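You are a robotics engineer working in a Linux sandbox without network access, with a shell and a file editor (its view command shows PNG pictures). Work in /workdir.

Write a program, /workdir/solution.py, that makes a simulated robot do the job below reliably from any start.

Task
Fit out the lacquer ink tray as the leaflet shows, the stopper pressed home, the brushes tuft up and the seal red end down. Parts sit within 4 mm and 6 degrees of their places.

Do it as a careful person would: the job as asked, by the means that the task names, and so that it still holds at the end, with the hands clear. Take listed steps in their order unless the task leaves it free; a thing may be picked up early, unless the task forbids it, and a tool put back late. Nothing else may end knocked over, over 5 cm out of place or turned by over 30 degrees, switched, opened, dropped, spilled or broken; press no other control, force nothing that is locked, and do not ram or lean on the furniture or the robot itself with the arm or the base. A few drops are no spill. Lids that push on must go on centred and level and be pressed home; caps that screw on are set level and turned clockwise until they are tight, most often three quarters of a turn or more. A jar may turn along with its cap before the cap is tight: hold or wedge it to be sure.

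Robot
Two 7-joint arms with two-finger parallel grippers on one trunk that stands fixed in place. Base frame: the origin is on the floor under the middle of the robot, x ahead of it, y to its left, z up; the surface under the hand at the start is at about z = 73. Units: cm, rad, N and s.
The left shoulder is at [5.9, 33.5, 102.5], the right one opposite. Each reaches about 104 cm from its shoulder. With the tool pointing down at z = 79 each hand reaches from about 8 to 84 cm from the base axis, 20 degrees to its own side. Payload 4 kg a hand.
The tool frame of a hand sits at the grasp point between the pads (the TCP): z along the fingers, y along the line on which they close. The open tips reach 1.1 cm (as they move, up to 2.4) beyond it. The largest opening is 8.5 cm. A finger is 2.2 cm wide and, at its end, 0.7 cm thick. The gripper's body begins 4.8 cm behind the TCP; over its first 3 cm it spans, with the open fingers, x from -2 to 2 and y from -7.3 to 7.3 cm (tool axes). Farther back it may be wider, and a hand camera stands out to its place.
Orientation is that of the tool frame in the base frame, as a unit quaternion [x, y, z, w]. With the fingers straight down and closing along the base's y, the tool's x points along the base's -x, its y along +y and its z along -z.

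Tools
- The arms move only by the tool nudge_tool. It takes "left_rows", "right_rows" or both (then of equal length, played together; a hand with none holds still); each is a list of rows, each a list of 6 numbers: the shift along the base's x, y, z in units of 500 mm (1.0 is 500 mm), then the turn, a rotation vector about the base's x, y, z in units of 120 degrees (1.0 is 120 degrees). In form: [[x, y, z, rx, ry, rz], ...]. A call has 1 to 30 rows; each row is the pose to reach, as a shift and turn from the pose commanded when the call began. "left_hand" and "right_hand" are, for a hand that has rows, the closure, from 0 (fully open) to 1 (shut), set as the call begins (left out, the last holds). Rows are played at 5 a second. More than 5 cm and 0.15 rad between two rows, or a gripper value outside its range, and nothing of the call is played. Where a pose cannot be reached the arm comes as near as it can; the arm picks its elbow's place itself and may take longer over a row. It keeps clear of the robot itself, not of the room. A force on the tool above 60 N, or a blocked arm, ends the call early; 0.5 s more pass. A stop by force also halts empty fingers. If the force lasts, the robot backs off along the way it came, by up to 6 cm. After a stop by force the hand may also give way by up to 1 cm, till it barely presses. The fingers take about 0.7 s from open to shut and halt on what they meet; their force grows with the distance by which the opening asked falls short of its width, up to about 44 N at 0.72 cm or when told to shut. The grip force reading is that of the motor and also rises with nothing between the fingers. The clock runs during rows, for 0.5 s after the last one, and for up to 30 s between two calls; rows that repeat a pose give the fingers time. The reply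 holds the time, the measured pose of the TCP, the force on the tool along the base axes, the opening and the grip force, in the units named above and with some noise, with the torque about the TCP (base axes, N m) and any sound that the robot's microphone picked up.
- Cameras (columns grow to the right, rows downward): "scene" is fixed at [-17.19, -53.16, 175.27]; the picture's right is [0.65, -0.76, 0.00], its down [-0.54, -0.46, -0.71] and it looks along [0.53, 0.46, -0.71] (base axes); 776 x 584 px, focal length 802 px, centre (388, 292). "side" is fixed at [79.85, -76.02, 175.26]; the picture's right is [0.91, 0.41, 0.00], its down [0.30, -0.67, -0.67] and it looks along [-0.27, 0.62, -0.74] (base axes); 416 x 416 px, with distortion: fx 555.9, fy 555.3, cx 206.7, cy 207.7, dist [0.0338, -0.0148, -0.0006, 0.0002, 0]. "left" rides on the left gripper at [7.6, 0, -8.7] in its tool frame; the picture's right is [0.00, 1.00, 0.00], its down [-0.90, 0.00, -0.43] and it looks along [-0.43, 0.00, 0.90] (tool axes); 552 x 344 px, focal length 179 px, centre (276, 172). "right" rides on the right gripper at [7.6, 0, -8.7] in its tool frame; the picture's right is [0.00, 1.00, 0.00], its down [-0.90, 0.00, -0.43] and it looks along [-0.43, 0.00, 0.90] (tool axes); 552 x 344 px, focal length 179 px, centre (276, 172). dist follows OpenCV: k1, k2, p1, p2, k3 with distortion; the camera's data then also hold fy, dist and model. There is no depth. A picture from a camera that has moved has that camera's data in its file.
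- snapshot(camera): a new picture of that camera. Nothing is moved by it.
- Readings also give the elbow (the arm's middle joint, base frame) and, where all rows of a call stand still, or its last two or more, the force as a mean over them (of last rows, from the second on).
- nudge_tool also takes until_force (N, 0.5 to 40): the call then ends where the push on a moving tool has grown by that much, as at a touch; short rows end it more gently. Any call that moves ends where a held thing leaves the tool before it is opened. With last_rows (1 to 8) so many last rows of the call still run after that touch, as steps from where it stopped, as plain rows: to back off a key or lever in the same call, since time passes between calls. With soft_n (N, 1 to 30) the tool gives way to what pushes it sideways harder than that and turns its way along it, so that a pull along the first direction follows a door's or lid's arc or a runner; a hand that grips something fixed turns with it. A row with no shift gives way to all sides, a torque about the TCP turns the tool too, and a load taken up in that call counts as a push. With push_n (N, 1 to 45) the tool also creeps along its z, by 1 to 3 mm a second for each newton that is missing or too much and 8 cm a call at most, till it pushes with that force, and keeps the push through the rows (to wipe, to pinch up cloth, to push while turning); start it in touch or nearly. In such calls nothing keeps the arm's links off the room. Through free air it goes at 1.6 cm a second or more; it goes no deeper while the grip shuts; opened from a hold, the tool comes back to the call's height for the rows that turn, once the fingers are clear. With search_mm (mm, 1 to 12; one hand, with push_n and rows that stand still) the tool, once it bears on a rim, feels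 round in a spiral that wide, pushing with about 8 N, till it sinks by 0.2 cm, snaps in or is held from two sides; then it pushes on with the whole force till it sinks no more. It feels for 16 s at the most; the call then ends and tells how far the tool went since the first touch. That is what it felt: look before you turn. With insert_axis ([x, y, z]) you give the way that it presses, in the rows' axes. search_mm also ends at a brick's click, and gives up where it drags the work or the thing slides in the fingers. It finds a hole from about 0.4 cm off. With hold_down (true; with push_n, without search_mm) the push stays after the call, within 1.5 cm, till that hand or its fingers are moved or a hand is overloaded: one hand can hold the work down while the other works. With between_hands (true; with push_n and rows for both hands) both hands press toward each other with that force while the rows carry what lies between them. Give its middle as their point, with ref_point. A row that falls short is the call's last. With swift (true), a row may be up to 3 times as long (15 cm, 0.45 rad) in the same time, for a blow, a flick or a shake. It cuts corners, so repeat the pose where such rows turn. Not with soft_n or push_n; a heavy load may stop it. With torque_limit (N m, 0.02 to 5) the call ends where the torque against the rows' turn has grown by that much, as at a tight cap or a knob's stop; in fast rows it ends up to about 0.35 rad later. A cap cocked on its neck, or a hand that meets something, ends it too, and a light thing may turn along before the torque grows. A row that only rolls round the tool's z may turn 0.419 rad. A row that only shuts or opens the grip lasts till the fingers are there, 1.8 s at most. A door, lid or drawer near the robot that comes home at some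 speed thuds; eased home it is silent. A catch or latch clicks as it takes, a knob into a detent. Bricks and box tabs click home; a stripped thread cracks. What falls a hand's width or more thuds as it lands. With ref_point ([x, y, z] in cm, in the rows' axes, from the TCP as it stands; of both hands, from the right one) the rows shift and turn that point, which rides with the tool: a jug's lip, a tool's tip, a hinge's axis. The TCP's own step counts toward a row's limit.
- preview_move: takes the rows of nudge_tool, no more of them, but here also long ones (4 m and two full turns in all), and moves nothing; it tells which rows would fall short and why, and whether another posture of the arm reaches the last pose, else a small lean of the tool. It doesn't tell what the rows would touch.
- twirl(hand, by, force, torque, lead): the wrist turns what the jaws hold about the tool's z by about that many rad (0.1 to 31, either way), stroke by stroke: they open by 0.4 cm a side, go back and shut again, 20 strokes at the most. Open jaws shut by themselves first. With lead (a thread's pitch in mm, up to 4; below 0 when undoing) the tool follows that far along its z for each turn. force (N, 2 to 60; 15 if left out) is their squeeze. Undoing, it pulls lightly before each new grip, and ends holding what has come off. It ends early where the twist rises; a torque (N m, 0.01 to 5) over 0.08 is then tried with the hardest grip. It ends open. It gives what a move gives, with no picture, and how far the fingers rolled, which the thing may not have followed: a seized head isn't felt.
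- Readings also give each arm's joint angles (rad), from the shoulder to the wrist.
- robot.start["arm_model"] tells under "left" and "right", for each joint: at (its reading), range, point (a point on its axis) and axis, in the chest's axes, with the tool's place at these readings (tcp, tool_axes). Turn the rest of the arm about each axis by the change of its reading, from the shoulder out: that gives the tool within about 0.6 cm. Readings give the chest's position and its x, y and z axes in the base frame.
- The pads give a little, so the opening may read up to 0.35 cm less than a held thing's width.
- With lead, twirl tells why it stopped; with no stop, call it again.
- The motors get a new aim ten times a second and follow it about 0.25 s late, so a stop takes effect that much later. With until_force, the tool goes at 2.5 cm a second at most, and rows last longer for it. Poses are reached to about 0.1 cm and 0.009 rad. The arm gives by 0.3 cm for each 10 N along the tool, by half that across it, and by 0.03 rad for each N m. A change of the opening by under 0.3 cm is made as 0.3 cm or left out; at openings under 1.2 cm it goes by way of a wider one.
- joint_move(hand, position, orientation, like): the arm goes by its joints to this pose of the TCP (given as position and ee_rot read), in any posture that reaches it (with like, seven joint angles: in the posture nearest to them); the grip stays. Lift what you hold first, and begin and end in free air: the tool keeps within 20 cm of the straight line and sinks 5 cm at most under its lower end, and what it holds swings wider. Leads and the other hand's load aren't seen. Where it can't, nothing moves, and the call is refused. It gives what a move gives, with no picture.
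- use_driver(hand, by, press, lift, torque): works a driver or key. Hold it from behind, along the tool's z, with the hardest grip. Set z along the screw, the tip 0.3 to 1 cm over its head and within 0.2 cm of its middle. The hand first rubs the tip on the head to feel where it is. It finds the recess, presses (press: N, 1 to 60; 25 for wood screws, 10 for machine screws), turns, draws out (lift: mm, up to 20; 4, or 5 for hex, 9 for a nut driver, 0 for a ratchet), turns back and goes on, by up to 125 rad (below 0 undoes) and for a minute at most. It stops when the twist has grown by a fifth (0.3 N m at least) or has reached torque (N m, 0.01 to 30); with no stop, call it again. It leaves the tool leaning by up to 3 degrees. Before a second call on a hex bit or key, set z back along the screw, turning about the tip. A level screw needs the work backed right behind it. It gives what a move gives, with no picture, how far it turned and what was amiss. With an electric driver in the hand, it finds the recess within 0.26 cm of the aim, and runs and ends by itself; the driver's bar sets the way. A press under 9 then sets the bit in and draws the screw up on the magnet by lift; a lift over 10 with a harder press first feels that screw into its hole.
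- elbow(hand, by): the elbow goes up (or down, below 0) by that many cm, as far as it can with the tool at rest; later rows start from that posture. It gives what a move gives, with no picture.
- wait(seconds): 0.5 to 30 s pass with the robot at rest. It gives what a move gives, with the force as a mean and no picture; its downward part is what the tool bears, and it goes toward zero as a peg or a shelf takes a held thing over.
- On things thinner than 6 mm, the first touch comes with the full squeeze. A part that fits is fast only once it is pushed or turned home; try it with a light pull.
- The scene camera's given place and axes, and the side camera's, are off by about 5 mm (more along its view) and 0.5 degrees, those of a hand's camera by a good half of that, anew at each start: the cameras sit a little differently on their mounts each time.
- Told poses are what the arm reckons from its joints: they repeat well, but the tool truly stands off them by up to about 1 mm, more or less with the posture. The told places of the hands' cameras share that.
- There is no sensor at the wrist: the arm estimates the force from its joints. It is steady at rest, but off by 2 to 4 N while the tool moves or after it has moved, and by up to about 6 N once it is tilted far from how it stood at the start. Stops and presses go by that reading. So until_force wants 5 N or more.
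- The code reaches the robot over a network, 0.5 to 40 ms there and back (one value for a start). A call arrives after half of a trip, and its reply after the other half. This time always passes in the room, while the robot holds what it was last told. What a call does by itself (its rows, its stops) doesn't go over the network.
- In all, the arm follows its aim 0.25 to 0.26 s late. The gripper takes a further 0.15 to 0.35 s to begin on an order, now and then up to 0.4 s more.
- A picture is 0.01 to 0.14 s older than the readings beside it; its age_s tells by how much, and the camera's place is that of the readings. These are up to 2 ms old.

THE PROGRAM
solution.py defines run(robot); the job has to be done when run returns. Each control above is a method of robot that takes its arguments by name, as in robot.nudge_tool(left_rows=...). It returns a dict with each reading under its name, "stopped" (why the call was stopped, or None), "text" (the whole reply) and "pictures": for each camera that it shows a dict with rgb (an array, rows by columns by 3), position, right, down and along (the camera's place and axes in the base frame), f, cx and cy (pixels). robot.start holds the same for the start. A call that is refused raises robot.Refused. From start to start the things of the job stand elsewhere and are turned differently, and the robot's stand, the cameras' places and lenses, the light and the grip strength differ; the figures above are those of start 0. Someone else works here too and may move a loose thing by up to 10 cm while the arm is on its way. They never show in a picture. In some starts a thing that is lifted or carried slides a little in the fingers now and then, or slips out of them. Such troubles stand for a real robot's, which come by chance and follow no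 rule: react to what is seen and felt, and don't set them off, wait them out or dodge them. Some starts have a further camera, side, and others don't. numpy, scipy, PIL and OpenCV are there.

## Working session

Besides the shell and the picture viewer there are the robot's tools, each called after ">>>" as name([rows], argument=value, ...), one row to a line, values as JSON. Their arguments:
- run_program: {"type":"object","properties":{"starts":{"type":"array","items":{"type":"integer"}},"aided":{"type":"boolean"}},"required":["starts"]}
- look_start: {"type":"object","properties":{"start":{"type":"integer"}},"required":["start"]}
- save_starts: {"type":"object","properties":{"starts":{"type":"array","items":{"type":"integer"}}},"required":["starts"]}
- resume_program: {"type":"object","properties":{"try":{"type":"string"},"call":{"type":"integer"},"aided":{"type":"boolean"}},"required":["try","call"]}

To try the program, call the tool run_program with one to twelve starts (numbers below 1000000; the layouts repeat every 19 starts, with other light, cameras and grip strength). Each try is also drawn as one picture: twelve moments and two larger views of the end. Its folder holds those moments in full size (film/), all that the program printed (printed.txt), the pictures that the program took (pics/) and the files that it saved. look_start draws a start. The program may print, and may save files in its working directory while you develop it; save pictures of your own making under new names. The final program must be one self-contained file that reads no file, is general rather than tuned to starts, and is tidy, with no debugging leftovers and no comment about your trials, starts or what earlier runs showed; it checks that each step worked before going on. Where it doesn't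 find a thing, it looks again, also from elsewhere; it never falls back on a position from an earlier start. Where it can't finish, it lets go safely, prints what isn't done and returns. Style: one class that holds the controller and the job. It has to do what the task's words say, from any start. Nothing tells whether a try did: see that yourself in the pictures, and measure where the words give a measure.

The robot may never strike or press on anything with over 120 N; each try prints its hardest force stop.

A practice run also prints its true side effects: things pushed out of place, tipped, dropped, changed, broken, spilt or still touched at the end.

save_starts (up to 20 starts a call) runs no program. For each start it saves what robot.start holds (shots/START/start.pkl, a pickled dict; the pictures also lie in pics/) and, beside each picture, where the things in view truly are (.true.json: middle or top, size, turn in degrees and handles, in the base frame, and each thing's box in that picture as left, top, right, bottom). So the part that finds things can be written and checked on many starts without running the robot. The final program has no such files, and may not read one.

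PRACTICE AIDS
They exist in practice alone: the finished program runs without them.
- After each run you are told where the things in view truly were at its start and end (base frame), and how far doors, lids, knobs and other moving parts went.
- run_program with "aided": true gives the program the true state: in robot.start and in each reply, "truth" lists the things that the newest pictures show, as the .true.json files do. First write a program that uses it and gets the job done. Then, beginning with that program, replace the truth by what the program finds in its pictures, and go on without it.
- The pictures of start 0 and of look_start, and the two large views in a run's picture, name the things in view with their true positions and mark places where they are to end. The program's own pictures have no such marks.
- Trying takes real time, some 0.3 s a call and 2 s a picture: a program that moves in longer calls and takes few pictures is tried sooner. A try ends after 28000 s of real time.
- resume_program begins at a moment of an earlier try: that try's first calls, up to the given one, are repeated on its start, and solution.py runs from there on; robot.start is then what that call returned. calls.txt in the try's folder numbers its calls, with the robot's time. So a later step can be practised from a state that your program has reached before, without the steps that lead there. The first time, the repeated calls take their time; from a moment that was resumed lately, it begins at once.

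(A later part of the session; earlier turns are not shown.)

View /workdir/v/a.png

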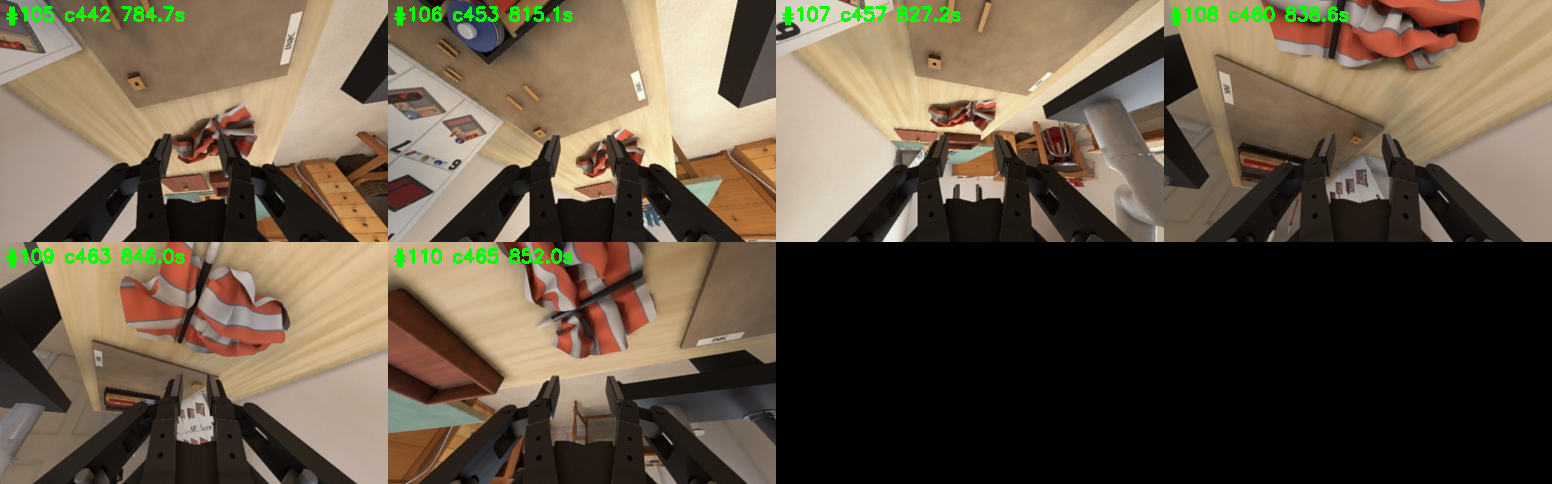

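```bash
cd /workdir && wc -l src/*.py && cat src/f_job.py
```

```text
   302 src/a_geometry.py
   235 src/b_models.py
   157 src/c_vision.py
   380 src/d_finder.py
   120 src/e_planner.py
   919 src/f_job.py
  2113 total


# ------------------------------------------------------------------------------------- the job

# The leaflet's order. A name that comes again stands for a second look at that part.
STEPS = ["short divider", "long divider", "long divider", "inkstone", "rest", "pot", "dropper", "lid", "stopper",
         "dropper", "ink stick", "stand", "bamboo brush", "black brush", "red brush", "seal",
         "inkstone", "lid", "dropper", "stopper", "ink stick", "bamboo brush", "black brush", "red brush", "seal"]
HOVER, GRAZE, LOOK_GAP, PASSING_GAP, SHOVE_LEAD = 3.0, 0.16, 5.0, 2.6, 1.3
SAFE_HEIGHT, TURNING_PLACE = 104.0, np.array([50.0, 25.0, 138.0])
PRESS_FORCE, SIDEWAYS_GIVE, SEARCH_TRIALS, STOUT = 48.0, 0.012, 28, 6.0
PROBES = [(0.0, 0.0), (0.001, 0.0), (-0.1, 0.0), (0.1, 0.0), (0.0, 0.1), (0.0, -0.1), (-0.2, 0.0), (0.2, 0.0),
          (-0.3, 0.0), (0.3, 0.0), (-0.42, 0.0), (0.42, 0.0)]


class InkTrayJob:
    """Drives the robot, keeps track of where everything is, and works through the leaflet.

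    A step that goes wrong raises RuntimeError; the hand then lets go safely and the step begins anew.
    """

    def __init__(self, robot):
        self.robot, self.reading = robot, robot.start
        self.parts = kit()
        self.cameras = {hand: inverse(self.tool(hand)) @ view_of(robot.start["pictures"][hand]).pose for hand in SIDE}
        self.board_colours = {hand: np.array(BOARD_COLOUR) for hand in SIDE}
        self.views, self.survey_views, self.count = [], [], 0
        self.poses, self.since, self.missing, self.staged, self.done = {}, {}, set(), set(), set()
        self.board, self.fixed = None, [box((-50.0, 150.0), (-100.0, 100.0), (0.0, TABLE_HEIGHT + BOARD), "board")]
        self.ground = self.base = relief_of(self.fixed)
        self.hand, self.handicaps = "right", dict.fromkeys(SIDE, 0.0)
        self.held = self.width = self.grasp = self.hold = self.plumb = None
        self.snapped = False

    # ---- moving

    def tool(self, hand=None):
        hand = hand or self.hand
        pose = shift(*self.reading[f"{hand}_position"])
        pose[:3, :3] = Rotation.from_quat(self.reading[f"{hand}_ee_rot"]).as_matrix()
        return pose

    def at(self, pose, distance, rotation):
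        """Whether the tool is within this distance and rotation of a pose."""
        return (abs(difference(self.tool(), pose)) < np.repeat([distance, rotation], 3)).all()

    def gap(self, hand=None):
        return self.reading[f"{hand or self.hand}_finger_gap"]

    def force(self):
        return np.array(self.reading[f"{self.hand}_force"])

    def command(self, control, **arguments):
        """Calls a control of the robot and makes sure that a held part is still there."""
        try:
            self.reading = getattr(self.robot, control)(**arguments)
        except self.robot.Refused as refusal:
            raise RuntimeError(f"the robot refused a move: {refusal}") from refusal
        self.snapped |= "snap" in str(self.reading.get("heard"))
        if self.held:
            self.put(self.held, self.tool() @ self.hold)
            if self.gap() < self.width - 0.35 or "left the tool" in (self.reading["stopped"] or ""):
                self.missing.add(self.held)
                self.held = None
                raise RuntimeError("it slipped from the fingers")

    def play(self, poses, gap=None, **options):
        """Takes the working hand through these poses. Returns whether something stopped it."""
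        if gap is not None:
            options[f"{self.hand}_hand"] = float(np.clip(1 - gap / FULL_GAP, 0, 1))
        origin = self.tool()
        while len(poses):
            steps = np.array([difference(origin, pose) for pose in poses[:30]])
            count = int(np.cumprod(np.linalg.norm(steps[:, 3:], axis=1) < 2.8).sum())
            self.command("nudge_tool", **{f"{self.hand}_rows": (steps[:count] / ROW_UNITS).tolist()}, **options)
            if self.reading["stopped"]:
                return True
            origin, poses = poses[count - 1], poses[count:]
        return False

    def glide(self, goal, pace=1.5, **options):
        """Moves the tool straight to a pose. Returns whether something stopped it."""
        return self.play(paced(straight(self.tool(), goal), pace), **options)

    def trim(self, goal, slack):
        """Moves the tool to a nearby pose, until its tips or the foot of its load are within about the slack."""
        points = gripper_points(round(self.gap(), 1))[0]
        if self.held:
            corners = self.parts[self.held].corners
            points = carry(self.hold, corners[corners[:, 2] < 0.2])
        for allowed in slack * np.linspace(0.7, 1.4, 8):
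            errors = (carry(self.tool(), points) - carry(goal, points)) * (1.0, 1.0, 0.3)
            if np.linalg.norm(errors, axis=1).max() < allowed or self.glide(goal, until_force=9.0):
                break

    def grip(self, gap):
        self.play([self.tool()] * 2, gap)

    def sweep_to(self, goal, gap=None):
        """Takes the tool straight up, across above all things, and straight down. Returns whether it got there."""
        start, joints = self.tool(), np.array(self.reading[f"{self.hand}_joint angles"])
        routes, relief = [], widened(self.relief(), 1.8)
        for poses, righted, detour in sweeps(start, goal, np.array([45.0, 20.0 * SIDE[self.hand], 0.0])):
            poses[:, 2, 3] = self.safe_heights(relief, poses, max(self.gap(), gap or 0))
            angles, cost = postures(self.hand, poses[np.r_[0:400:14, -1]])
            if abs(np.diff(angles, axis=0)).max() < 0.9 and abs(angles[0, 6] - joints[6]) < 2.0:
                routes.append((cost[1:-1].max() + detour + righted * (3.0 if self.held else 0.3), poses))
        cost, poses = min(routes, key=lambda route: route[0], default=(np.inf, None))
        if cost == np.inf:
            return False
        pace = 3.5 if self.held else 4.5
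        if start[2, 3] < poses[0, 2, 3] - 0.3:
            self.glide(poses[0], pace)
            poses = np.vstack([straight(self.tool(), poses[14]), poses[15:]])
        rows = paced(poses, pace)
        if goal[2, 3] < poses[-1, 2, 3] - 0.3:
            rows += [poses[-1], *paced(straight(poses[-1], goal), 2.5)]
        self.play(rows[:-1] + [goal], gap)
        return self.at(goal, 0.5, 0.04)

    def travel(self, goal, gap=None):
        """Brings the tool to a pose. Where rows do not lead there, the arm's joints first turn it high up."""
        if self.sweep_to(goal, gap):
            return
        wrist = TURNING_PLACE * (1.0, SIDE[self.hand], 1.0)
        before, after = (shift(*wrist) @ shift(*WRIST * pose[:3, 2] - pose[:3, 3]) @ pose
                         for pose in (self.tool(), goal))
        if not self.sweep_to(before):
            self.glide(shift(z=max(SAFE_HEIGHT - self.tool()[2, 3], 0.0)) @ self.tool(), 3.5)
        self.command("joint_move", hand=self.hand, position=after[:3, 3].tolist(),
                     orientation=Rotation.from_matrix(after[:3, :3]).as_quat().tolist(),
                     like=postures(self.hand, after)[0].tolist())
        if not self.sweep_to(goal, gap):
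            self.handicaps[self.hand] += 1.5
            raise RuntimeError("the arm does not get there")

    def safe_heights(self, relief, poses, gap):
        """The heights at which the tool, open by up to the gap, and its load can pass: rising early, sinking late."""
        points = np.vstack([each for opening in (0.0, gap / 2, gap) for each in gripper_points(round(opening, 1))[1:]])
        if self.held:
            points = np.vstack([points, carry(self.hold, self.parts[self.held].edges.points[::3])])
        some = np.r_[0:len(poses):6, len(poses) - 1]
        needed = poses[some, 2, 3] - headroom(relief, carry(np.float32(poses[some]), points)) + 1.2
        way = np.r_[0, np.linalg.norm(np.diff(poses[:, :2, 3], axis=0), axis=1).cumsum()]
        ramps = needed - 0.6 * np.maximum(abs(way[:, None] - way[some]) - 6.0, 0)
        return np.maximum(ramps.max(1), poses[:, 2, 3])

    def use(self, hand):
        """Makes this hand the working one, with the other out of its way."""
        if hand != self.hand:
            self.park()
            self.hand = hand

    def park(self):
        self.visit(upright(50.0, 46.0 * SIDE[self.hand], 100.0), spread=180)

    def visit(self, goal, gap=None, spread=30):
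        """Travels to a pose, turned by up to the spread or leaning forward where that suits the arm."""
        turns = np.array([(yaw, lean) for yaw in range(-spread, spread + 1, 10) for lean in (0, 10, 20, 30)])
        goals = stepped(goal, [difference(np.eye(4), turn("y", -lean) @ turn("z", yaw)) for yaw, lean in turns])
        self.travel(goals[(self.discomfort(self.hand, goals) + ((turns / (spread, 30)) ** 2).sum(1) / 2).argmin()], gap)

    def discomfort(self, hand, tools):
        """How awkward each pose of the tool is for this arm, coming from where it stands."""
        lean = np.degrees(np.arccos(np.clip(-tools[..., 2, 2], -1, 1)))
        wrists = tools[..., :3, 3] - WRIST * tools[..., :3, 2]
        usable = ((lean < MAX_LEAN) & (np.minimum(tools[..., 1, 3] * SIDE[hand], wrists[..., 1] * SIDE[hand]) > -22)
                  & (np.hypot(wrists[..., 0], wrists[..., 1]) > 26))
        result = np.full(lean.shape, np.inf)
        if usable.any():
            angles, cost = postures(hand, tools[usable])
            travel = 0.1 * abs(angles[:, 6] - self.reading[f"{hand}_joint angles"][6]) + 0.4 * (hand != self.hand)
            result[usable] = cost + travel + 0.5 * (lean[usable] / 45) ** 2 + self.handicaps[hand]
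        return result

    def choose(self, tools, cost):
        """The best of these poses of the tool for either hand; that hand becomes the working one."""
        above = shift(z=12.0) @ tools
        costs = np.array([cost + self.discomfort(hand, tools) + 2 * np.isinf(self.discomfort(hand, above))
                          for hand in SIDE])
        if costs.min() == np.inf:
            raise RuntimeError("no hand gets near it")
        hand, index = np.unravel_index(costs.argmin(), costs.shape)
        self.use(list(SIDE)[hand])
        return tools[index]

    # ---- knowing what is where

    def look(self, hand=None):
        """Takes a picture with a hand's camera, by default that of the working hand."""
        hand = hand or self.hand
        view = view_of(self.robot.snapshot(camera=hand)["pictures"][hand])
        view.hand, view.gap, view.tool, view.number = hand, self.gap(hand), self.tool(hand), self.count
        view.pose = view.tool @ self.cameras[hand]
        self.count += 1
        if self.held:
            self.since[self.held] = view.number
        else:
            self.views = self.views[-9:] + [view]
        return view

    def lay_board(self, pose):
        """Notes the board's pose, and the heights of all that is fixed."""
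        self.board, self.fixed = pose, placed(pose, ground_solids() + fixture_solids())
        self.ground = relief_of(self.fixed + placed(pose, [CLUTTER]))
        self.base = relief_of(placed(pose, ground_solids() + [RACK_BASE]))

    def riders(self, name):
        """All that is seated in a thing, directly or not."""
        seated = [other for other in self.done if self.parts[other].host == name]
        return seated + [rider for other in seated for rider in self.riders(other)]

    def put(self, name, pose):
        """Notes a thing's pose; what is seated in it goes along."""
        for rider in self.riders(name):
            self.poses[rider] = pose @ inverse(self.poses[name]) @ self.poses[rider]
        self.poses[name] = pose

    def model(self, name):
        """What a thing looks like; one that has gone missing has taken along what is seated in it."""
        part = self.parts[name]
        solids = [solid for rider in self.riders(name)
                  for solid in placed(inverse(self.poses[name]) @ self.poses[rider], self.parts[rider].solids)]
        if name not in self.missing or not solids:
            return part
        return SimpleNamespace(**{**vars(part), **vars(model_of(part.solids + solids, 0.7))})

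    def relief(self, without=None):
        """The heights of everything but what is held, and one more thing."""
        omitted = {other for name in (without, self.held) if name for other in (name, *self.riders(name))}
        return relief_of([solid for name, pose in self.poses.items() if name not in omitted
                          for solid in placed(pose, self.parts[name].solids)], self.ground)

    def floors(self, name):
        """The lowest and the highest surface on which the thing might lie."""
        part = self.parts[name]
        if name == "tray":
            return self.base, self.base
        solids = placed(self.poses["tray"], self.parts["tray"].solids[:1]) + ([] if "brush" in name else self.fixed)
        if part.host in self.done:
            solids += placed(self.seat(name), [block(*part.size[:2] + 0.8, (-1.0, 0.0), "other")])
        return widened(relief_of(solids, self.base), -0.3), widened(self.relief(without=name), 0.2)

    def sights(self, name, views):
        """What these views tell about one thing, with all others drawn where they are known to be."""
        sights, model = [], self.model(name)
        lost = self.missing.difference(self.riders(name))
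        omitted = {name}.union(lost, *map(self.riders, lost))
        for view in views:
            gripper = gripper_solids(view.gap)[:9] + ([FINGER_SHADE] if view.gap < 1.25 else [])
            scene = {"gripper": (view.tool, gripper), len(self.fixed): (np.eye(4), self.fixed)}
            scene.update({other: (pose, self.parts[other].solids) for other, pose in self.poses.items()
                          if other not in omitted and self.since[other] <= view.number})
            for key, (pose, solids) in scene.items():
                relative = inverse(view.pose) @ pose
                if key not in view.layers or (abs(view.layers[key][0] - relative) > (0.003, 0.003, 0.003, 0.08)).any():
                    view.layers[key] = relative, render(view, placed(pose, solids))
            sights.append(sight_of(view, [view.layers[key][1] for key in scene], model, self.board_colours[view.hand]))
        return sights

    def recent(self, name):
        """The views taken since the thing last moved, the newest last."""
        views = {view.number: view for view in self.survey_views + self.views}
        return [views[number] for number in sorted(views) if number >= self.since.get(name, 0)]

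    def find(self, name, views, area, count=10):
        """Searches an area in these views for a thing. Returns its likeliest pose and the support for that."""
        part, sights, floors = self.model(name), self.sights(name, views), self.floors(name)
        grounds, trials = [floors[0]], []
< truncated lines 278-648 >
...lf.tool()[:3, 3] - start[:3, 3] - SHOVE_LEAD * unit(way)) @ self.poses[name])
            self.glide(shift(*-SHOVE_LEAD * unit(way)) @ self.tool())
        self.glide(shift(z=HOVER) @ self.tool())

    def clasp(self, least, most):
        """Shuts the fingers, and opens them again unless they halt between these openings."""
        gap, self.plumb = self.gap(), -self.tool()[2, :3]
        self.grip(0.0)
        if not least < self.gap() < most:
            self.grip(gap)
            raise RuntimeError("the fingers did not close on it")

    def meeting(self, name, taker):
        """Where to hold the part for the other hand, and the grasp with which that can take it and seat it."""
        part, seat = self.parts[name], self.seat(name)
        width = part.pinches[0].width
        grasps = np.array([shift(x, 0.0, part.size[2] + fingertip(width) - 1.0) @ DOWN @ turn("z", flip)
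                           for x in np.arange(-4.0, 4.1, 0.5) for flip in (0, 180)])
        cost = fit_at(site_of(self.relief(), placed(seat, part.solids)), seat @ grasps, width, 0.0)[0]
        cost += self.discomfort(taker, seat @ grasps) + part.heft * abs(grasps[:, 0, 3])
        giver = placed(inverse(self.hold), gripper_solids(PASSING_GAP))
        points = np.vstack(gripper_points(PASSING_GAP)[1:])
        cost += [np.inf if clearance(carry(grasp, points), giver).min() < 1.5 else 0.0 for grasp in grasps]
        poses = np.array([shift(x, 0.0, 99.0) @ turn("z", yaw) @ turn("x", roll)
                          for x in (45.0, 55.0) for yaw in range(0, 360, 15) for roll in (-45, 45)])
        tools = poses @ inverse(self.hold)
        cost = cost + self.discomfort(taker, poses[:, None] @ grasps)
        cost += (self.discomfort(self.hand, tools) + 20 * SIDE[self.hand] * tools[:, 1, 2])[:, None]
        if cost.min() == np.inf:
            raise RuntimeError("the other hand cannot take it")
        place, grasp = np.unravel_index(cost.argmin(), cost.shape)
        return tools[place], grasps[grasp]

    def pass_over(self, name):
        """Passes a part that is held by its top and bottom to the other hand, which takes it by its sides."""
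        giver, (taker,) = self.hand, set(SIDE) - {self.hand}
        place, grasp = self.meeting(name, taker)
        self.travel(place)
        self.sight_load(self.look())
        tool, width = self.poses[name] @ grasp, self.parts[name].pinches[0].width
        self.hand, self.held, keeper = taker, None, giver
        try:
            self.travel(tool @ shift(z=-10.0), PASSING_GAP)
            self.glide(tool, until_force=8.0)
            self.trim(tool, 0.14)
            self.clasp(width - 0.35, width + 0.35)
            off = difference(np.eye(4), inverse(self.tool()) @ tool)
            self.hold = self.grasp = rigid(off * (1, 0, 1, 0, 1, 0)) @ inverse(grasp)
            self.hand, self.width, keeper = giver, round(self.gap(), 1), taker
            self.grip(PASSING_GAP)
        finally:
            self.glide(self.tool() @ shift(z=-10.0))
            self.use(keeper)
            self.held = name

    def sight_load(self, view, touched=False):
        """Corrects the held part's pose by this view."""
        part, pose, sights = self.parts[self.held], view.tool @ self.grasp, self.sights(self.held, [view])
        pads = carry(view.tool, np.array([0.0, 0.0, fingertip(self.width) - 0.8]))
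        if pose[2, 2] * part.size[2] > 10.0:
            pose, leave = footed(view, part, pose, touched), 0.01
        else:
            pose, leave = slipped(sights[0], part, pose, pads, self.plumb, touched), 0.06
        stiffness = springs([leave, 0.05, leave, 0.4, 0.05 if part.tall else 2.0, 0.4], view.tool[:3, :3])
        self.put(self.held, align(sights, part, pose, stiffness, (3, 2, 2), about=carry(inverse(pose), pads)))
        self.grasp, self.hold = inverse(view.tool) @ pose, inverse(view.tool) @ self.poses[self.held]

    def gain(self, name, view, poses):
        """How much better this view bears out the second pose than the first, for a thing with all that is in it."""
        totals = np.zeros((2, 4))
        for each in (name, *self.riders(name)):
            sights, place = self.sights(each, [view]), inverse(self.poses[name]) @ self.poses[each]
            totals += [judge(sights, self.parts[each], pose @ place) for pose in poses]
        return quality(totals[1], trust=12.0) - quality(totals[0], trust=12.0)

    def sight_seat(self, name, view):
        """A part's seat as this view shows it. The noted pose of its host is corrected as well."""
        part = self.parts[name]
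        host, pose, sights = self.parts[part.host], self.poses[part.host], self.sights(part.host, [view])
        moved = polish(sights, host, pose, leeway(host, 0.4) * (1, 1, 0.03, 0.03, 0.03, 1), rounds=6)
        stiffness = springs([0.3, 0.3, 0.05, 0.25, 0.25, 2.0])
        rivals = [align(sights, host, each, stiffness, (3, 2, 2), about=part.seat[:3, 3])
                  for each in (pose, flat(moved, pose[2, 3]))]
        fits = [quality(judge(sights, host, rival), trust=12.0) for rival in rivals]
        if max(fits) < GLIMPSED:
            self.missing.update((part.host, "tray"))
            raise RuntimeError(f"the {part.host} is not in its place")
        doubt = 0.08 if part.host == "tray" else 0.02
        seen = rivals[int(fits[1] > fits[0] + 0.05 and self.gain(part.host, view, rivals) > doubt)]
        self.put(part.host, flat(seen, pose[2, 3]))
        return seen @ part.seat

    def insert(self, name):
        """Sets the held part into its seat: aims by sight, then lowers it by touch until it is in its guides.

        The foot of a tall part is first seen from where it shows clear of its hole. Sight leaves open how far off
        that foot is; a touch on the rim tells that, too.
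        """
        part, placing = self.parts[name], self.placing([self.seat(name)], self.parts[name].allowance + 0.5)
        seat, across = self.seat(name), np.eye(4)

        def aim(height):
            return shift(z=height) @ across @ seat @ placing.symmetry @ inverse(self.hold)

        self.travel(aim(part.depth + 2.5))
        ray = (self.tool() @ (self.cameras[self.hand] - self.hold))[:3, 3]
        standoff = np.clip(0.5 + part.tall * (part.size[0] + 0.2) * ray[2] / np.hypot(*ray[:2]), 0.8, 2.2)
        for count, (x, y) in enumerate(PROBES):
            for height in (0.3,) if count else (standoff, 0.3):
                view = self.look()
                self.sight_load(view, touched=count > 0)
                seat = self.sight_seat(name, view)
                across = shift(*(flat(view.tool, 0.0)[:3, :2] @ (x, y)))
                self.trim(aim(part.depth + height), min(height / 5, 0.16))
            site = site_of(self.relief(), placed(seat, part.solids))
            _, gap, drop = fit_at(site, aim(0.0)[None], self.width, 9.0)[:, 0]
            touched = self.glide(aim(min(drop, part.allowance) or -0.6), 0.5, until_force=6.0)
            height = self.tool()[2, 3] - aim(0.0)[2, 3]
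            if not touched or height < part.snug or part.depth <= 0.5 and count >= 2:
                return self.release(gap)
            if part.tall or height > part.depth + 0.25:
                way = capped(ray) if part.tall else np.array([0.0, 0.0, 1.0])
                self.grasp = self.hold = shift(*(part.depth - height) * way @ self.tool()[:3, :3]) @ self.hold
            self.glide(shift(z=standoff) @ self.tool())
        self.missing.update((part.host, "tray"))
        raise RuntimeError("it does not go in")

    def set_down(self, places):
        """Sets the held part down on the board, at the best of these places."""
        placing = self.placing(places, 0.8)
        tool = placing.target @ placing.symmetry
        self.travel(shift(z=2.0) @ tool @ inverse(self.hold))
        self.sight_load(self.look())
        self.trim(shift(z=1.0) @ tool @ inverse(self.hold), 0.3)
        self.glide(shift(z=placing.drop or -1.2) @ tool @ inverse(self.hold), 0.5, until_force=6.0)
        self.release(placing.gap)

    def release(self, gap):
        self.since[self.held], self.held = self.count, None
        self.grip(gap)
        self.glide(shift(z=HOVER + 0.5) @ self.tool())

    def let_go(self):
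        """Frees the hand after a step went wrong. A held part goes onto the bare board, or else straight down."""
        with contextlib.suppress(RuntimeError):
            self.glide(shift(z=2.0 if self.held else HOVER) @ self.tool())
            if self.held:
                self.set_down(self.resting_places(self.held, np.inf))
        with contextlib.suppress(RuntimeError):
            if self.held:
                self.glide(shift(z=-20.0) @ self.tool(), until_force=6.0)
                self.release(self.width + 1.0)

    def press(self, name):
        """Presses a part home with the shut fingers in small steps that keep the push straight, then eases off."""
        top = carry(self.poses[name], np.r_[0.0, 0.0, self.parts[name].size[2]])
        tools = np.array([upright(*top, yaw) @ shift(z=-fingertip(0.0)) for yaw in range(0, 360, 15)])
        tool = self.choose(tools, fit_at(site_of(self.relief(without=name), []), tools, 0.0, 0.0)[0])
        self.travel(shift(z=1.5) @ tool, 0.0)
        self.trim(shift(z=0.8) @ tool, 0.12)
        idle = self.force()
        self.glide(shift(z=-0.6) @ tool, 0.5, until_force=7.0)
        spot, way, push = self.tool()[:3, 3], np.zeros(3), self.force() - idle
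        for _ in range(26):
            last, step = self.snapped, np.r_[(spot - self.tool()[:3, 3] + SIDEWAYS_GIVE * push)[:2], -0.2]
            self.play([shift(*step) @ self.tool()] * 3)
            way, push = way + step, self.force() - idle
            if last or push[2] > PRESS_FORCE or self.tool()[2, 3] < tool[2, 3] - 0.9:
                break
        self.glide(shift(*-way + (0.0, 0.0, 0.3)) @ self.tool(), 0.2)
        self.glide(shift(z=HOVER + 1.0) @ self.tool())
        if not self.snapped and push[2] < PRESS_FORCE:
            raise RuntimeError("it does not take the push")
        self.put(name, self.seat(name))

    def misfit(self, name, pose, seat):
        """How far a part at this pose is from a seat, where 1 is as far as it may be. One with much play gets less."""
        part = self.parts[name]
        points = np.array([np.zeros(3), part.middle * (0, 0, 1)])
        off = np.linalg.norm(carry(pose, points) - carry(seat, points), axis=1).max()
        off /= 0.32 if part.play > 0.2 else 0.4
        if len(part.symmetries) > 4:
            return max(off, angle(pose[:3, 2], seat[:3, 2]) / 6)
        turns = [np.linalg.norm(difference(seat, pose @ symmetry)[3:]) for symmetry in part.symmetries]
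        return max(off, np.degrees(min(turns)) / 6)

    def near_seat(self, name):
        return name != "tray" and self.misfit(name, self.poses[name], self.seat(name)) < 1.2

    def seated(self, name, view):
        """Whether this view shows a part in its seat, the right way round."""
        part, seat = self.parts[name], self.sight_seat(name, view)
        sights = self.sights(name, [view])
        floors = plain(seat[2, 3]), self.floors(name)[1]
        snug = polish(sights, part, seat, np.array([part.play, part.play, 0.001, 0.001, 0.001, 0.001]) / 2, rounds=6)
        beside = seat @ rigid(np.outer(np.arange(-4.0, 4.1, 0.5), np.eye(6)[part.size[:2].argmax()]))
        loose = polish(sights, part, fittest(sights, part, rested(part, beside, floors)), leeway(part, 0.4), floors)
        rivals = [align(sights, part, snug, springs([part.play, part.play, 0.04, 0.3, 0.3, 2.0]), (3, 2, 2)),
                  align(sights, part, loose, springs([0.2] * 3 + [3] * 3), (2, 2))]
        fits = [quality(judge(sights, part, rival)) for rival in rivals]
        pose = rivals[int(fits[1] > fits[0] + (0.15 if part.tall or part.size.max() < 3.0 else 0.05))]
        twin, clear = likeliest(sights, part, pose)
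        pose = twin if clear else pose
        if max(fits) < GLIMPSED or self.misfit(name, pose, seat) > 0.8:
            return False
        self.put(name, pose)
        return True

    def sits(self, name, view):
        """Whether a part is in its seat. A brush may lean along the view, so it is looked at from the side too."""
        return self.seated(name, view) and ("brush" not in name or self.seated(name, self.peek(name, [view])))

    def stays(self, name):
        """Whether a part that was seated still is. A look that says no is checked from another side."""
        view = self.peek(name)
        return self.seated(name, view) or self.seated(name, self.peek(name, [view]))

    # ---- the leaflet's steps

    def move(self, name, aside=False):
        """Takes a part to its seat, or to the bare board, aside or for a new grip. Returns whether it is seated."""
        plan = self.approach(name, aside)
        self.take(name, plan)
        if plan.pinch.passing:
            self.pass_over(name)
        elif np.linalg.norm((plan.target - self.seat(name))[:3, 3]) > 1.5:
            self.set_down([plan.target])
            self.staged.add(name)
            return False
        self.insert(name)
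        return self.sits(name, self.look())

    def attempt(self, name):
        """One go at a step, or a second look at one that is done. Returns whether the part is then in its seat.

        A stopper that was heard to snap home is one with the dropper, and is left alone.
        """
        for host in ("tray", self.parts[name].host):
            if host in self.missing:
                self.locate(host)
        if name == "stopper" and self.snapped or name in self.done and self.stays(name):
            return True
        self.done.discard(name)
        self.locate(name)
        if not (self.near_seat(name) and self.sits(name, self.views[-1]) or self.move(name)):
            return False
        if name == "stopper":
            self.press(name)
            return self.snapped or self.stays(name)
        return True

    def fit(self, name):
        """Brings a part into its seat, trying again where that goes wrong."""
        trouble = "it does not stay in its seat"
        for _ in range(8):
            try:
                if self.attempt(name):
                    self.done.add(name)
                    self.handicaps = dict.fromkeys(SIDE, 0.0)
                    return
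            except (RuntimeError, ValueError) as error:
                trouble = error
                self.let_go()
        raise RuntimeError(f"{name}: {trouble}")

    def run(self):
        try:
            self.survey()
            for name in STEPS:
                self.fit(name)
        except RuntimeError as error:
            print(f"Stopped ({error}).")
        with contextlib.suppress(RuntimeError):
            self.park()
        undone = [name for name in dict.fromkeys(STEPS) if name not in self.done]
        print("Not done: " + ", ".join(undone) if undone else "The ink tray is fitted out.")


def run(robot):
    InkTrayJob(robot).run()
```

```bash
cd /workdir && sed -n 272,470p src/f_job.py
```

```text
        for ground, attitude in itertools.product(grounds, part.attitudes):
            spin = len(part.symmetries) > 4 and abs(attitude[2, 2]) > 0.9
            yaws = [0] if spin else np.arange(0, 360, 6 if part.size.max() > 12 else 12)
            yaws = np.arange(-132, -45, 6) if name == "tray" else yaws
            trials += seeds(sights, part, [turn("z", yaw) @ laid(part, attitude) for yaw in yaws], ground, area,
                            count // 2 if trials else count)

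        def promise(pose):
            totals = judge(clearest(sights, part, pose, 4), part, pose)
            usual = abs(abs(pose[2, 2]) - abs(part.attitudes[0][2, 2])) < 0.1
            level = np.allclose(levelled(part, pose), pose, atol=0.01)
            return merit(totals) / (totals[1] + totals[3] + 20) ** 0.75 * (0.7 + 0.15 * usual + 0.15 * level)

        trials = [polish(clearest(sights, part, pose, 2), part, pose, leeway(part, 0.7), floors, True, 3)
                  for pose in trials]
        best = max((settle(clearest(sights, part, pose, 4), part, pose, 0.4, floors)
                    for pose in sorted(trials, key=promise)[-(count + 2) // 3:]), key=promise)
        return best, judge(clearest(sights, part, best, 4), part, best)

    def overlook(self, hand, yaw=0.0):
        """Looks down on this hand's half of the board from four places."""
        self.use(hand)
        views = []
        for outward, ahead in ((28, 0), (28, 15), (12, 15), (10, 0)):
            self.visit(self.board @ upright(-SIDE[hand] * outward, ahead, 24.0, 90 + yaw), FULL_GAP)
            views.append(self.look())
        return views

    def find_tray(self):
        """Finds the tray from where the hands stand, or else from further places."""
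        views, places = [self.look(hand) for hand in SIDE], [(45.0, -12.0), (65.0, -5.0), (55.0, -30.0)]
        while True:
            pose, totals = self.find("tray", views, ((25, 85), (-35, 35)))
            if quality(totals) > SEEN:
                return flat(pose, TABLE_HEIGHT + BOARD)
            if not places:
                raise RuntimeError("the tray is not to be seen")
            self.use("left")
            self.use("right")
            self.visit(upright(*places.pop(0), 102.0))
            views.append(self.look())

    def correct_camera(self, views):
        """Learns the working camera's true place and its colours from these views of the board."""
        self.cameras[self.hand] = calibrate(views, self.cameras[self.hand])
        for view in views:
            view.pose = view.tool @ self.cameras[self.hand]
        self.board_colours[self.hand] = PIXEL_STEP * np.median(np.vstack(
            [sight.view.colours[::2, ::2][sight.expected == 1] for sight in self.sights("tray", views)]), 0)
        for view in views:
            view.light = view.best = None

    def discover(self, names):
        """Finds these parts in turn in the survey's views. Returns how much of the pictures they explain together."""
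        self.poses = {name: pose for name, pose in self.poses.items() if name not in names}
        self.missing.difference_update(names)
        explained = 0.0
        for name in names:
            self.poses[name], totals = self.find(name, self.survey_views, self.board_area())
            self.since[name], explained = 0, explained + merit(totals)
            if quality(totals) < GLIMPSED:
                self.missing.add(name)
        return explained

    def survey(self):
        """Finds the tray, corrects both cameras, and finds all the parts. One divider can pass for the other."""
        self.poses["tray"], self.since["tray"] = self.find_tray(), 0
        self.lay_board(self.poses["tray"])
        for hand in SIDE:
            views = self.overlook(hand)
            self.visit(self.board @ upright(0.0, -3.0, 12.0, 90 + 170 * SIDE[hand]))
            views.append(self.look())
            self.correct_camera(views)
            self.survey_views += views
        pose = settle(self.sights("tray", self.survey_views), self.parts["tray"], self.board, 0.5, self.floors("tray"))
        self.poses["tray"] = flat(pose, self.board[2, 3])
        self.lay_board(self.poses["tray"])
        self.discover(list(self.parts)[1:])
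        self.discover(max(itertools.permutations(("short divider", "long divider")), key=self.discover))
        for name in sorted(self.missing):
            self.locate(name)

    def board_area(self):
        return around(carry(self.board, np.array([2.5, 4.0, 0.0])), 22.0, 38.0)

    def peek(self, name, earlier=(), wide=False):
        """Looks at a thing, or widely at the ground round it, from a telling side unlike the earlier views."""
        part, pose, relief = self.parts[name], self.poses[name], self.relief(without=name)
        if wide:
            pose = shift(z=self.board[2, 3] - carry(pose, part.middle)[2]) @ pose
        target, aspects = carry(pose, part.middle), pose[:3, :3] @ part.aspects.T
        options = [(yaw, rise, lean, stretch) for yaw in range(0, 360, 15) for rise in (25, 40, 55, 70)
                   for lean in (0, 20, 40) if -30 < 65 - rise - lean < 16 for stretch in (1.0, 1.25, 1.6, 2.0, 2.6)]
        tools = np.array([upright(0, 0, 0, yaw, lean) for yaw, _, lean, _ in options])
        ways = np.array([-(turn("z", yaw) @ turn("y", rise))[:3, 0] for yaw, rise, _, _ in options])
        stretches = np.array(options)[:, 3]
        eyes = ways * stretches[:, None] * (22.0 if wide else max(9.0, 0.75 * part.size.max()))
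        tools[:, :3, 3] = target + eyes - carry(tools, self.cameras["left"][:3, 3])
        cost = 3 * np.log(stretches) - (4 * ways[:, 2] if wide else 3 * (ways @ aspects).max(1))
        local = carry(inverse(tools @ self.cameras["left"]) @ pose, part.edges.points[::7])
        cost += 8 * ((abs(local[..., :2] / local[..., 2:] - (0.0, -0.3)) > (1.3, 0.6)).any(-1)).mean(-1)
        cost += sum(2 * (ways @ unit(view.pose[:3, 3] - target)) ** 6 for view in earlier)
        cost += 4 * (headroom(widened(relief, 0.3), target + np.linspace(0.1, 1, 30)[:, None] * eyes[:, None]) < 0)
        points = carry(np.float32(tools), np.vstack(gripper_points(LOOK_GAP)[1:]))
        cost[headroom(widened(self.relief(), 1.5), points) < (6.0 if wide else 1.5)] = np.inf
        self.travel(self.choose(tools, cost), LOOK_GAP)
        return self.look()

    def nearest(self, name, count):
        """The sights of the newest view and of the nearest other ones that were taken since a thing last moved."""
        *older, newest = self.recent(name)
        middle = carry(self.poses[name], self.parts[name].middle)
        older = [view for view in older if angle(middle - view.pose[:3, 3], view.pose[:3, 2]) < 42]
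        older.sort(key=lambda view: np.linalg.norm(middle - view.pose[:3, 3]))
        return self.sights(name, [newest, *older[:count - 1]])

    def track(self, name):
        """Fits a thing anew with the newest view. Returns whether that shows it, at its place or moved from it."""
        part, pose, floors, sights = self.parts[name], self.poses[name], self.floors(name), self.nearest(name, 3)
        found, _ = self.find(name, [sights[0].view], around(carry(pose, part.middle), 11.0, 11.0), 3)
        guesses = [pose, found] if 0.4 < apart(part, pose, found) < 1.5 else [pose]
        if part.size.max() < 3.0:
            spot = shift(*carry(pose, part.middle)[:2], pose[2, 3])
            guesses += [spot @ turn("z", yaw) @ laid(part, part.attitudes[0]) for yaw in range(0, 360, 45)]
            guesses += [spot @ laid(part, attitude) for attitude in part.attitudes[1:]]
        guesses = [polish(sights, part, each, leeway(part, 0.3), floors, True, 4) for each in guesses]
        pose = settle(sights, part, fittest(sights, part, guesses), 0.3, floors)
        seen = fittest(sights[:1], part, [settle(sights[:1], part, pose, 0.5, floors), found])
        nudged = align(sights[:1], part, pose, springs([0.1] * 3 + [0.5] * 3))
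        joint, alone = (judge(sights[:1], part, each) for each in (nudged, seen))
        if not (borne_out(joint) or borne_out(alone)):
            return False
        if (quality(alone) > quality(joint) + 0.15 or not borne_out(joint)) and apart(part, pose, seen) > 0.3:
            pose, self.since[name] = seen, sights[0].view.number
        twins = (pose @ np.array([np.eye(4), *part.twins])[:, None] @ part.symmetries).reshape(-1, 4, 4)
        self.put(name, twins[(twins * self.poses[name])[:, :3, :3].sum((1, 2)).argmax()])
        return True

    def search(self, name, earlier_searches):
        """Looks for a missing thing: at first round its last place, then all over the board from changing sides."""
        self.since[name] = max(self.since[name], self.count - 1)
        if not earlier_searches:
            self.peek(name, [self.peek(name, wide=True)], wide=True)
            area = around(carry(self.poses[name], self.parts[name].middle), 14.0, 14.0)
            pose, totals = self.find(name, self.recent(name), area, SEARCH_TRIALS)
        if earlier_searches or quality(totals) < SEEN:
            for hand in SIDE:
                self.overlook(hand, (0.0, 60.0, -60.0)[earlier_searches % 3])
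            pose, totals = self.find(name, self.recent(name), self.board_area(), SEARCH_TRIALS)
        if quality(totals) > GLIMPSED:
            self.put(name, pose)
            self.missing.discard(name)

    def resolve(self, name, trust=0.0):
        """Chooses among a thing's pose and its twins. Returns whether the choice is clear."""
        pose, clear = likeliest(self.nearest(name, 3), self.parts[name], self.poses[name], trust)
        self.put(name, pose)
        return clear

    def locate(self, name):
        """Looks at a thing from close by, from several sides if need be, until its pose is beyond doubt."""
        views, searches = [], 0
        while name not in self.missing or searches < 3:
            if name in self.missing:
                self.search(name, searches)
                views, searches = [], searches + 1
                continue
            views.append(self.peek(name, views or self.views[-1:]))
            if not self.track(name):
                self.missing.add(name)
            elif self.resolve(name, CLEAR * self.near_seat(name)) or len(views) == 3:
                return
        raise RuntimeError(f"the {name} is not to be found")

    # ---- planning

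    def seat(self, name):
        return self.poses[self.parts[name].host] @ self.parts[name].seat

    def transfer(self, name, source, target, allowance=GRAZE, skew=np.eye(4)):
        """The best way to take a part at one pose and let go of it at another, or up to the allowance above.

        With a skew the fingers come turned, to reach further or to find room, and the part follows as they shut.
        """
        part, relief = self.parts[name], self.relief(without=name)
        frames = [squared(part, pose) @ part.symmetries for pose in (source, target)]
        sites = [site_of(relief, placed(pose, part.solids)) for pose in (source, target)]
        best, allowances = None, (GRAZE, allowance)
        for pinch, hand in itertools.product(part.pinches, SIDE):
            grasps, own = grasps_of(part, pinch)
            pads = shift(z=fingertip(pinch.width) - 0.7)
            skews = pads @ skew @ inverse(pads), np.eye(4)
            ends = [self.discomfort(hand, poses @ grasps[:, grasps.shape[1] // 2, None] @ each)
                    for poses, each in zip(frames, skews)]
            turns, places = np.nonzero(np.isfinite(own + sum(table.min(1) for table in ends)[:, None]))
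            grasps, own, ends = grasps[turns, places], own[turns, places], [table[turns] for table in ends]
            for table, poses, each, site, drop in zip(ends, frames, skews, sites, allowances):
                tips = carry(np.float32(grasps @ each), gripper_points(pinch.width)[0]).reshape(-1, 3)
                room = headroom(site.shut, carry(np.float32(poses), tips).reshape(len(poses), len(own), 16, 3))
```

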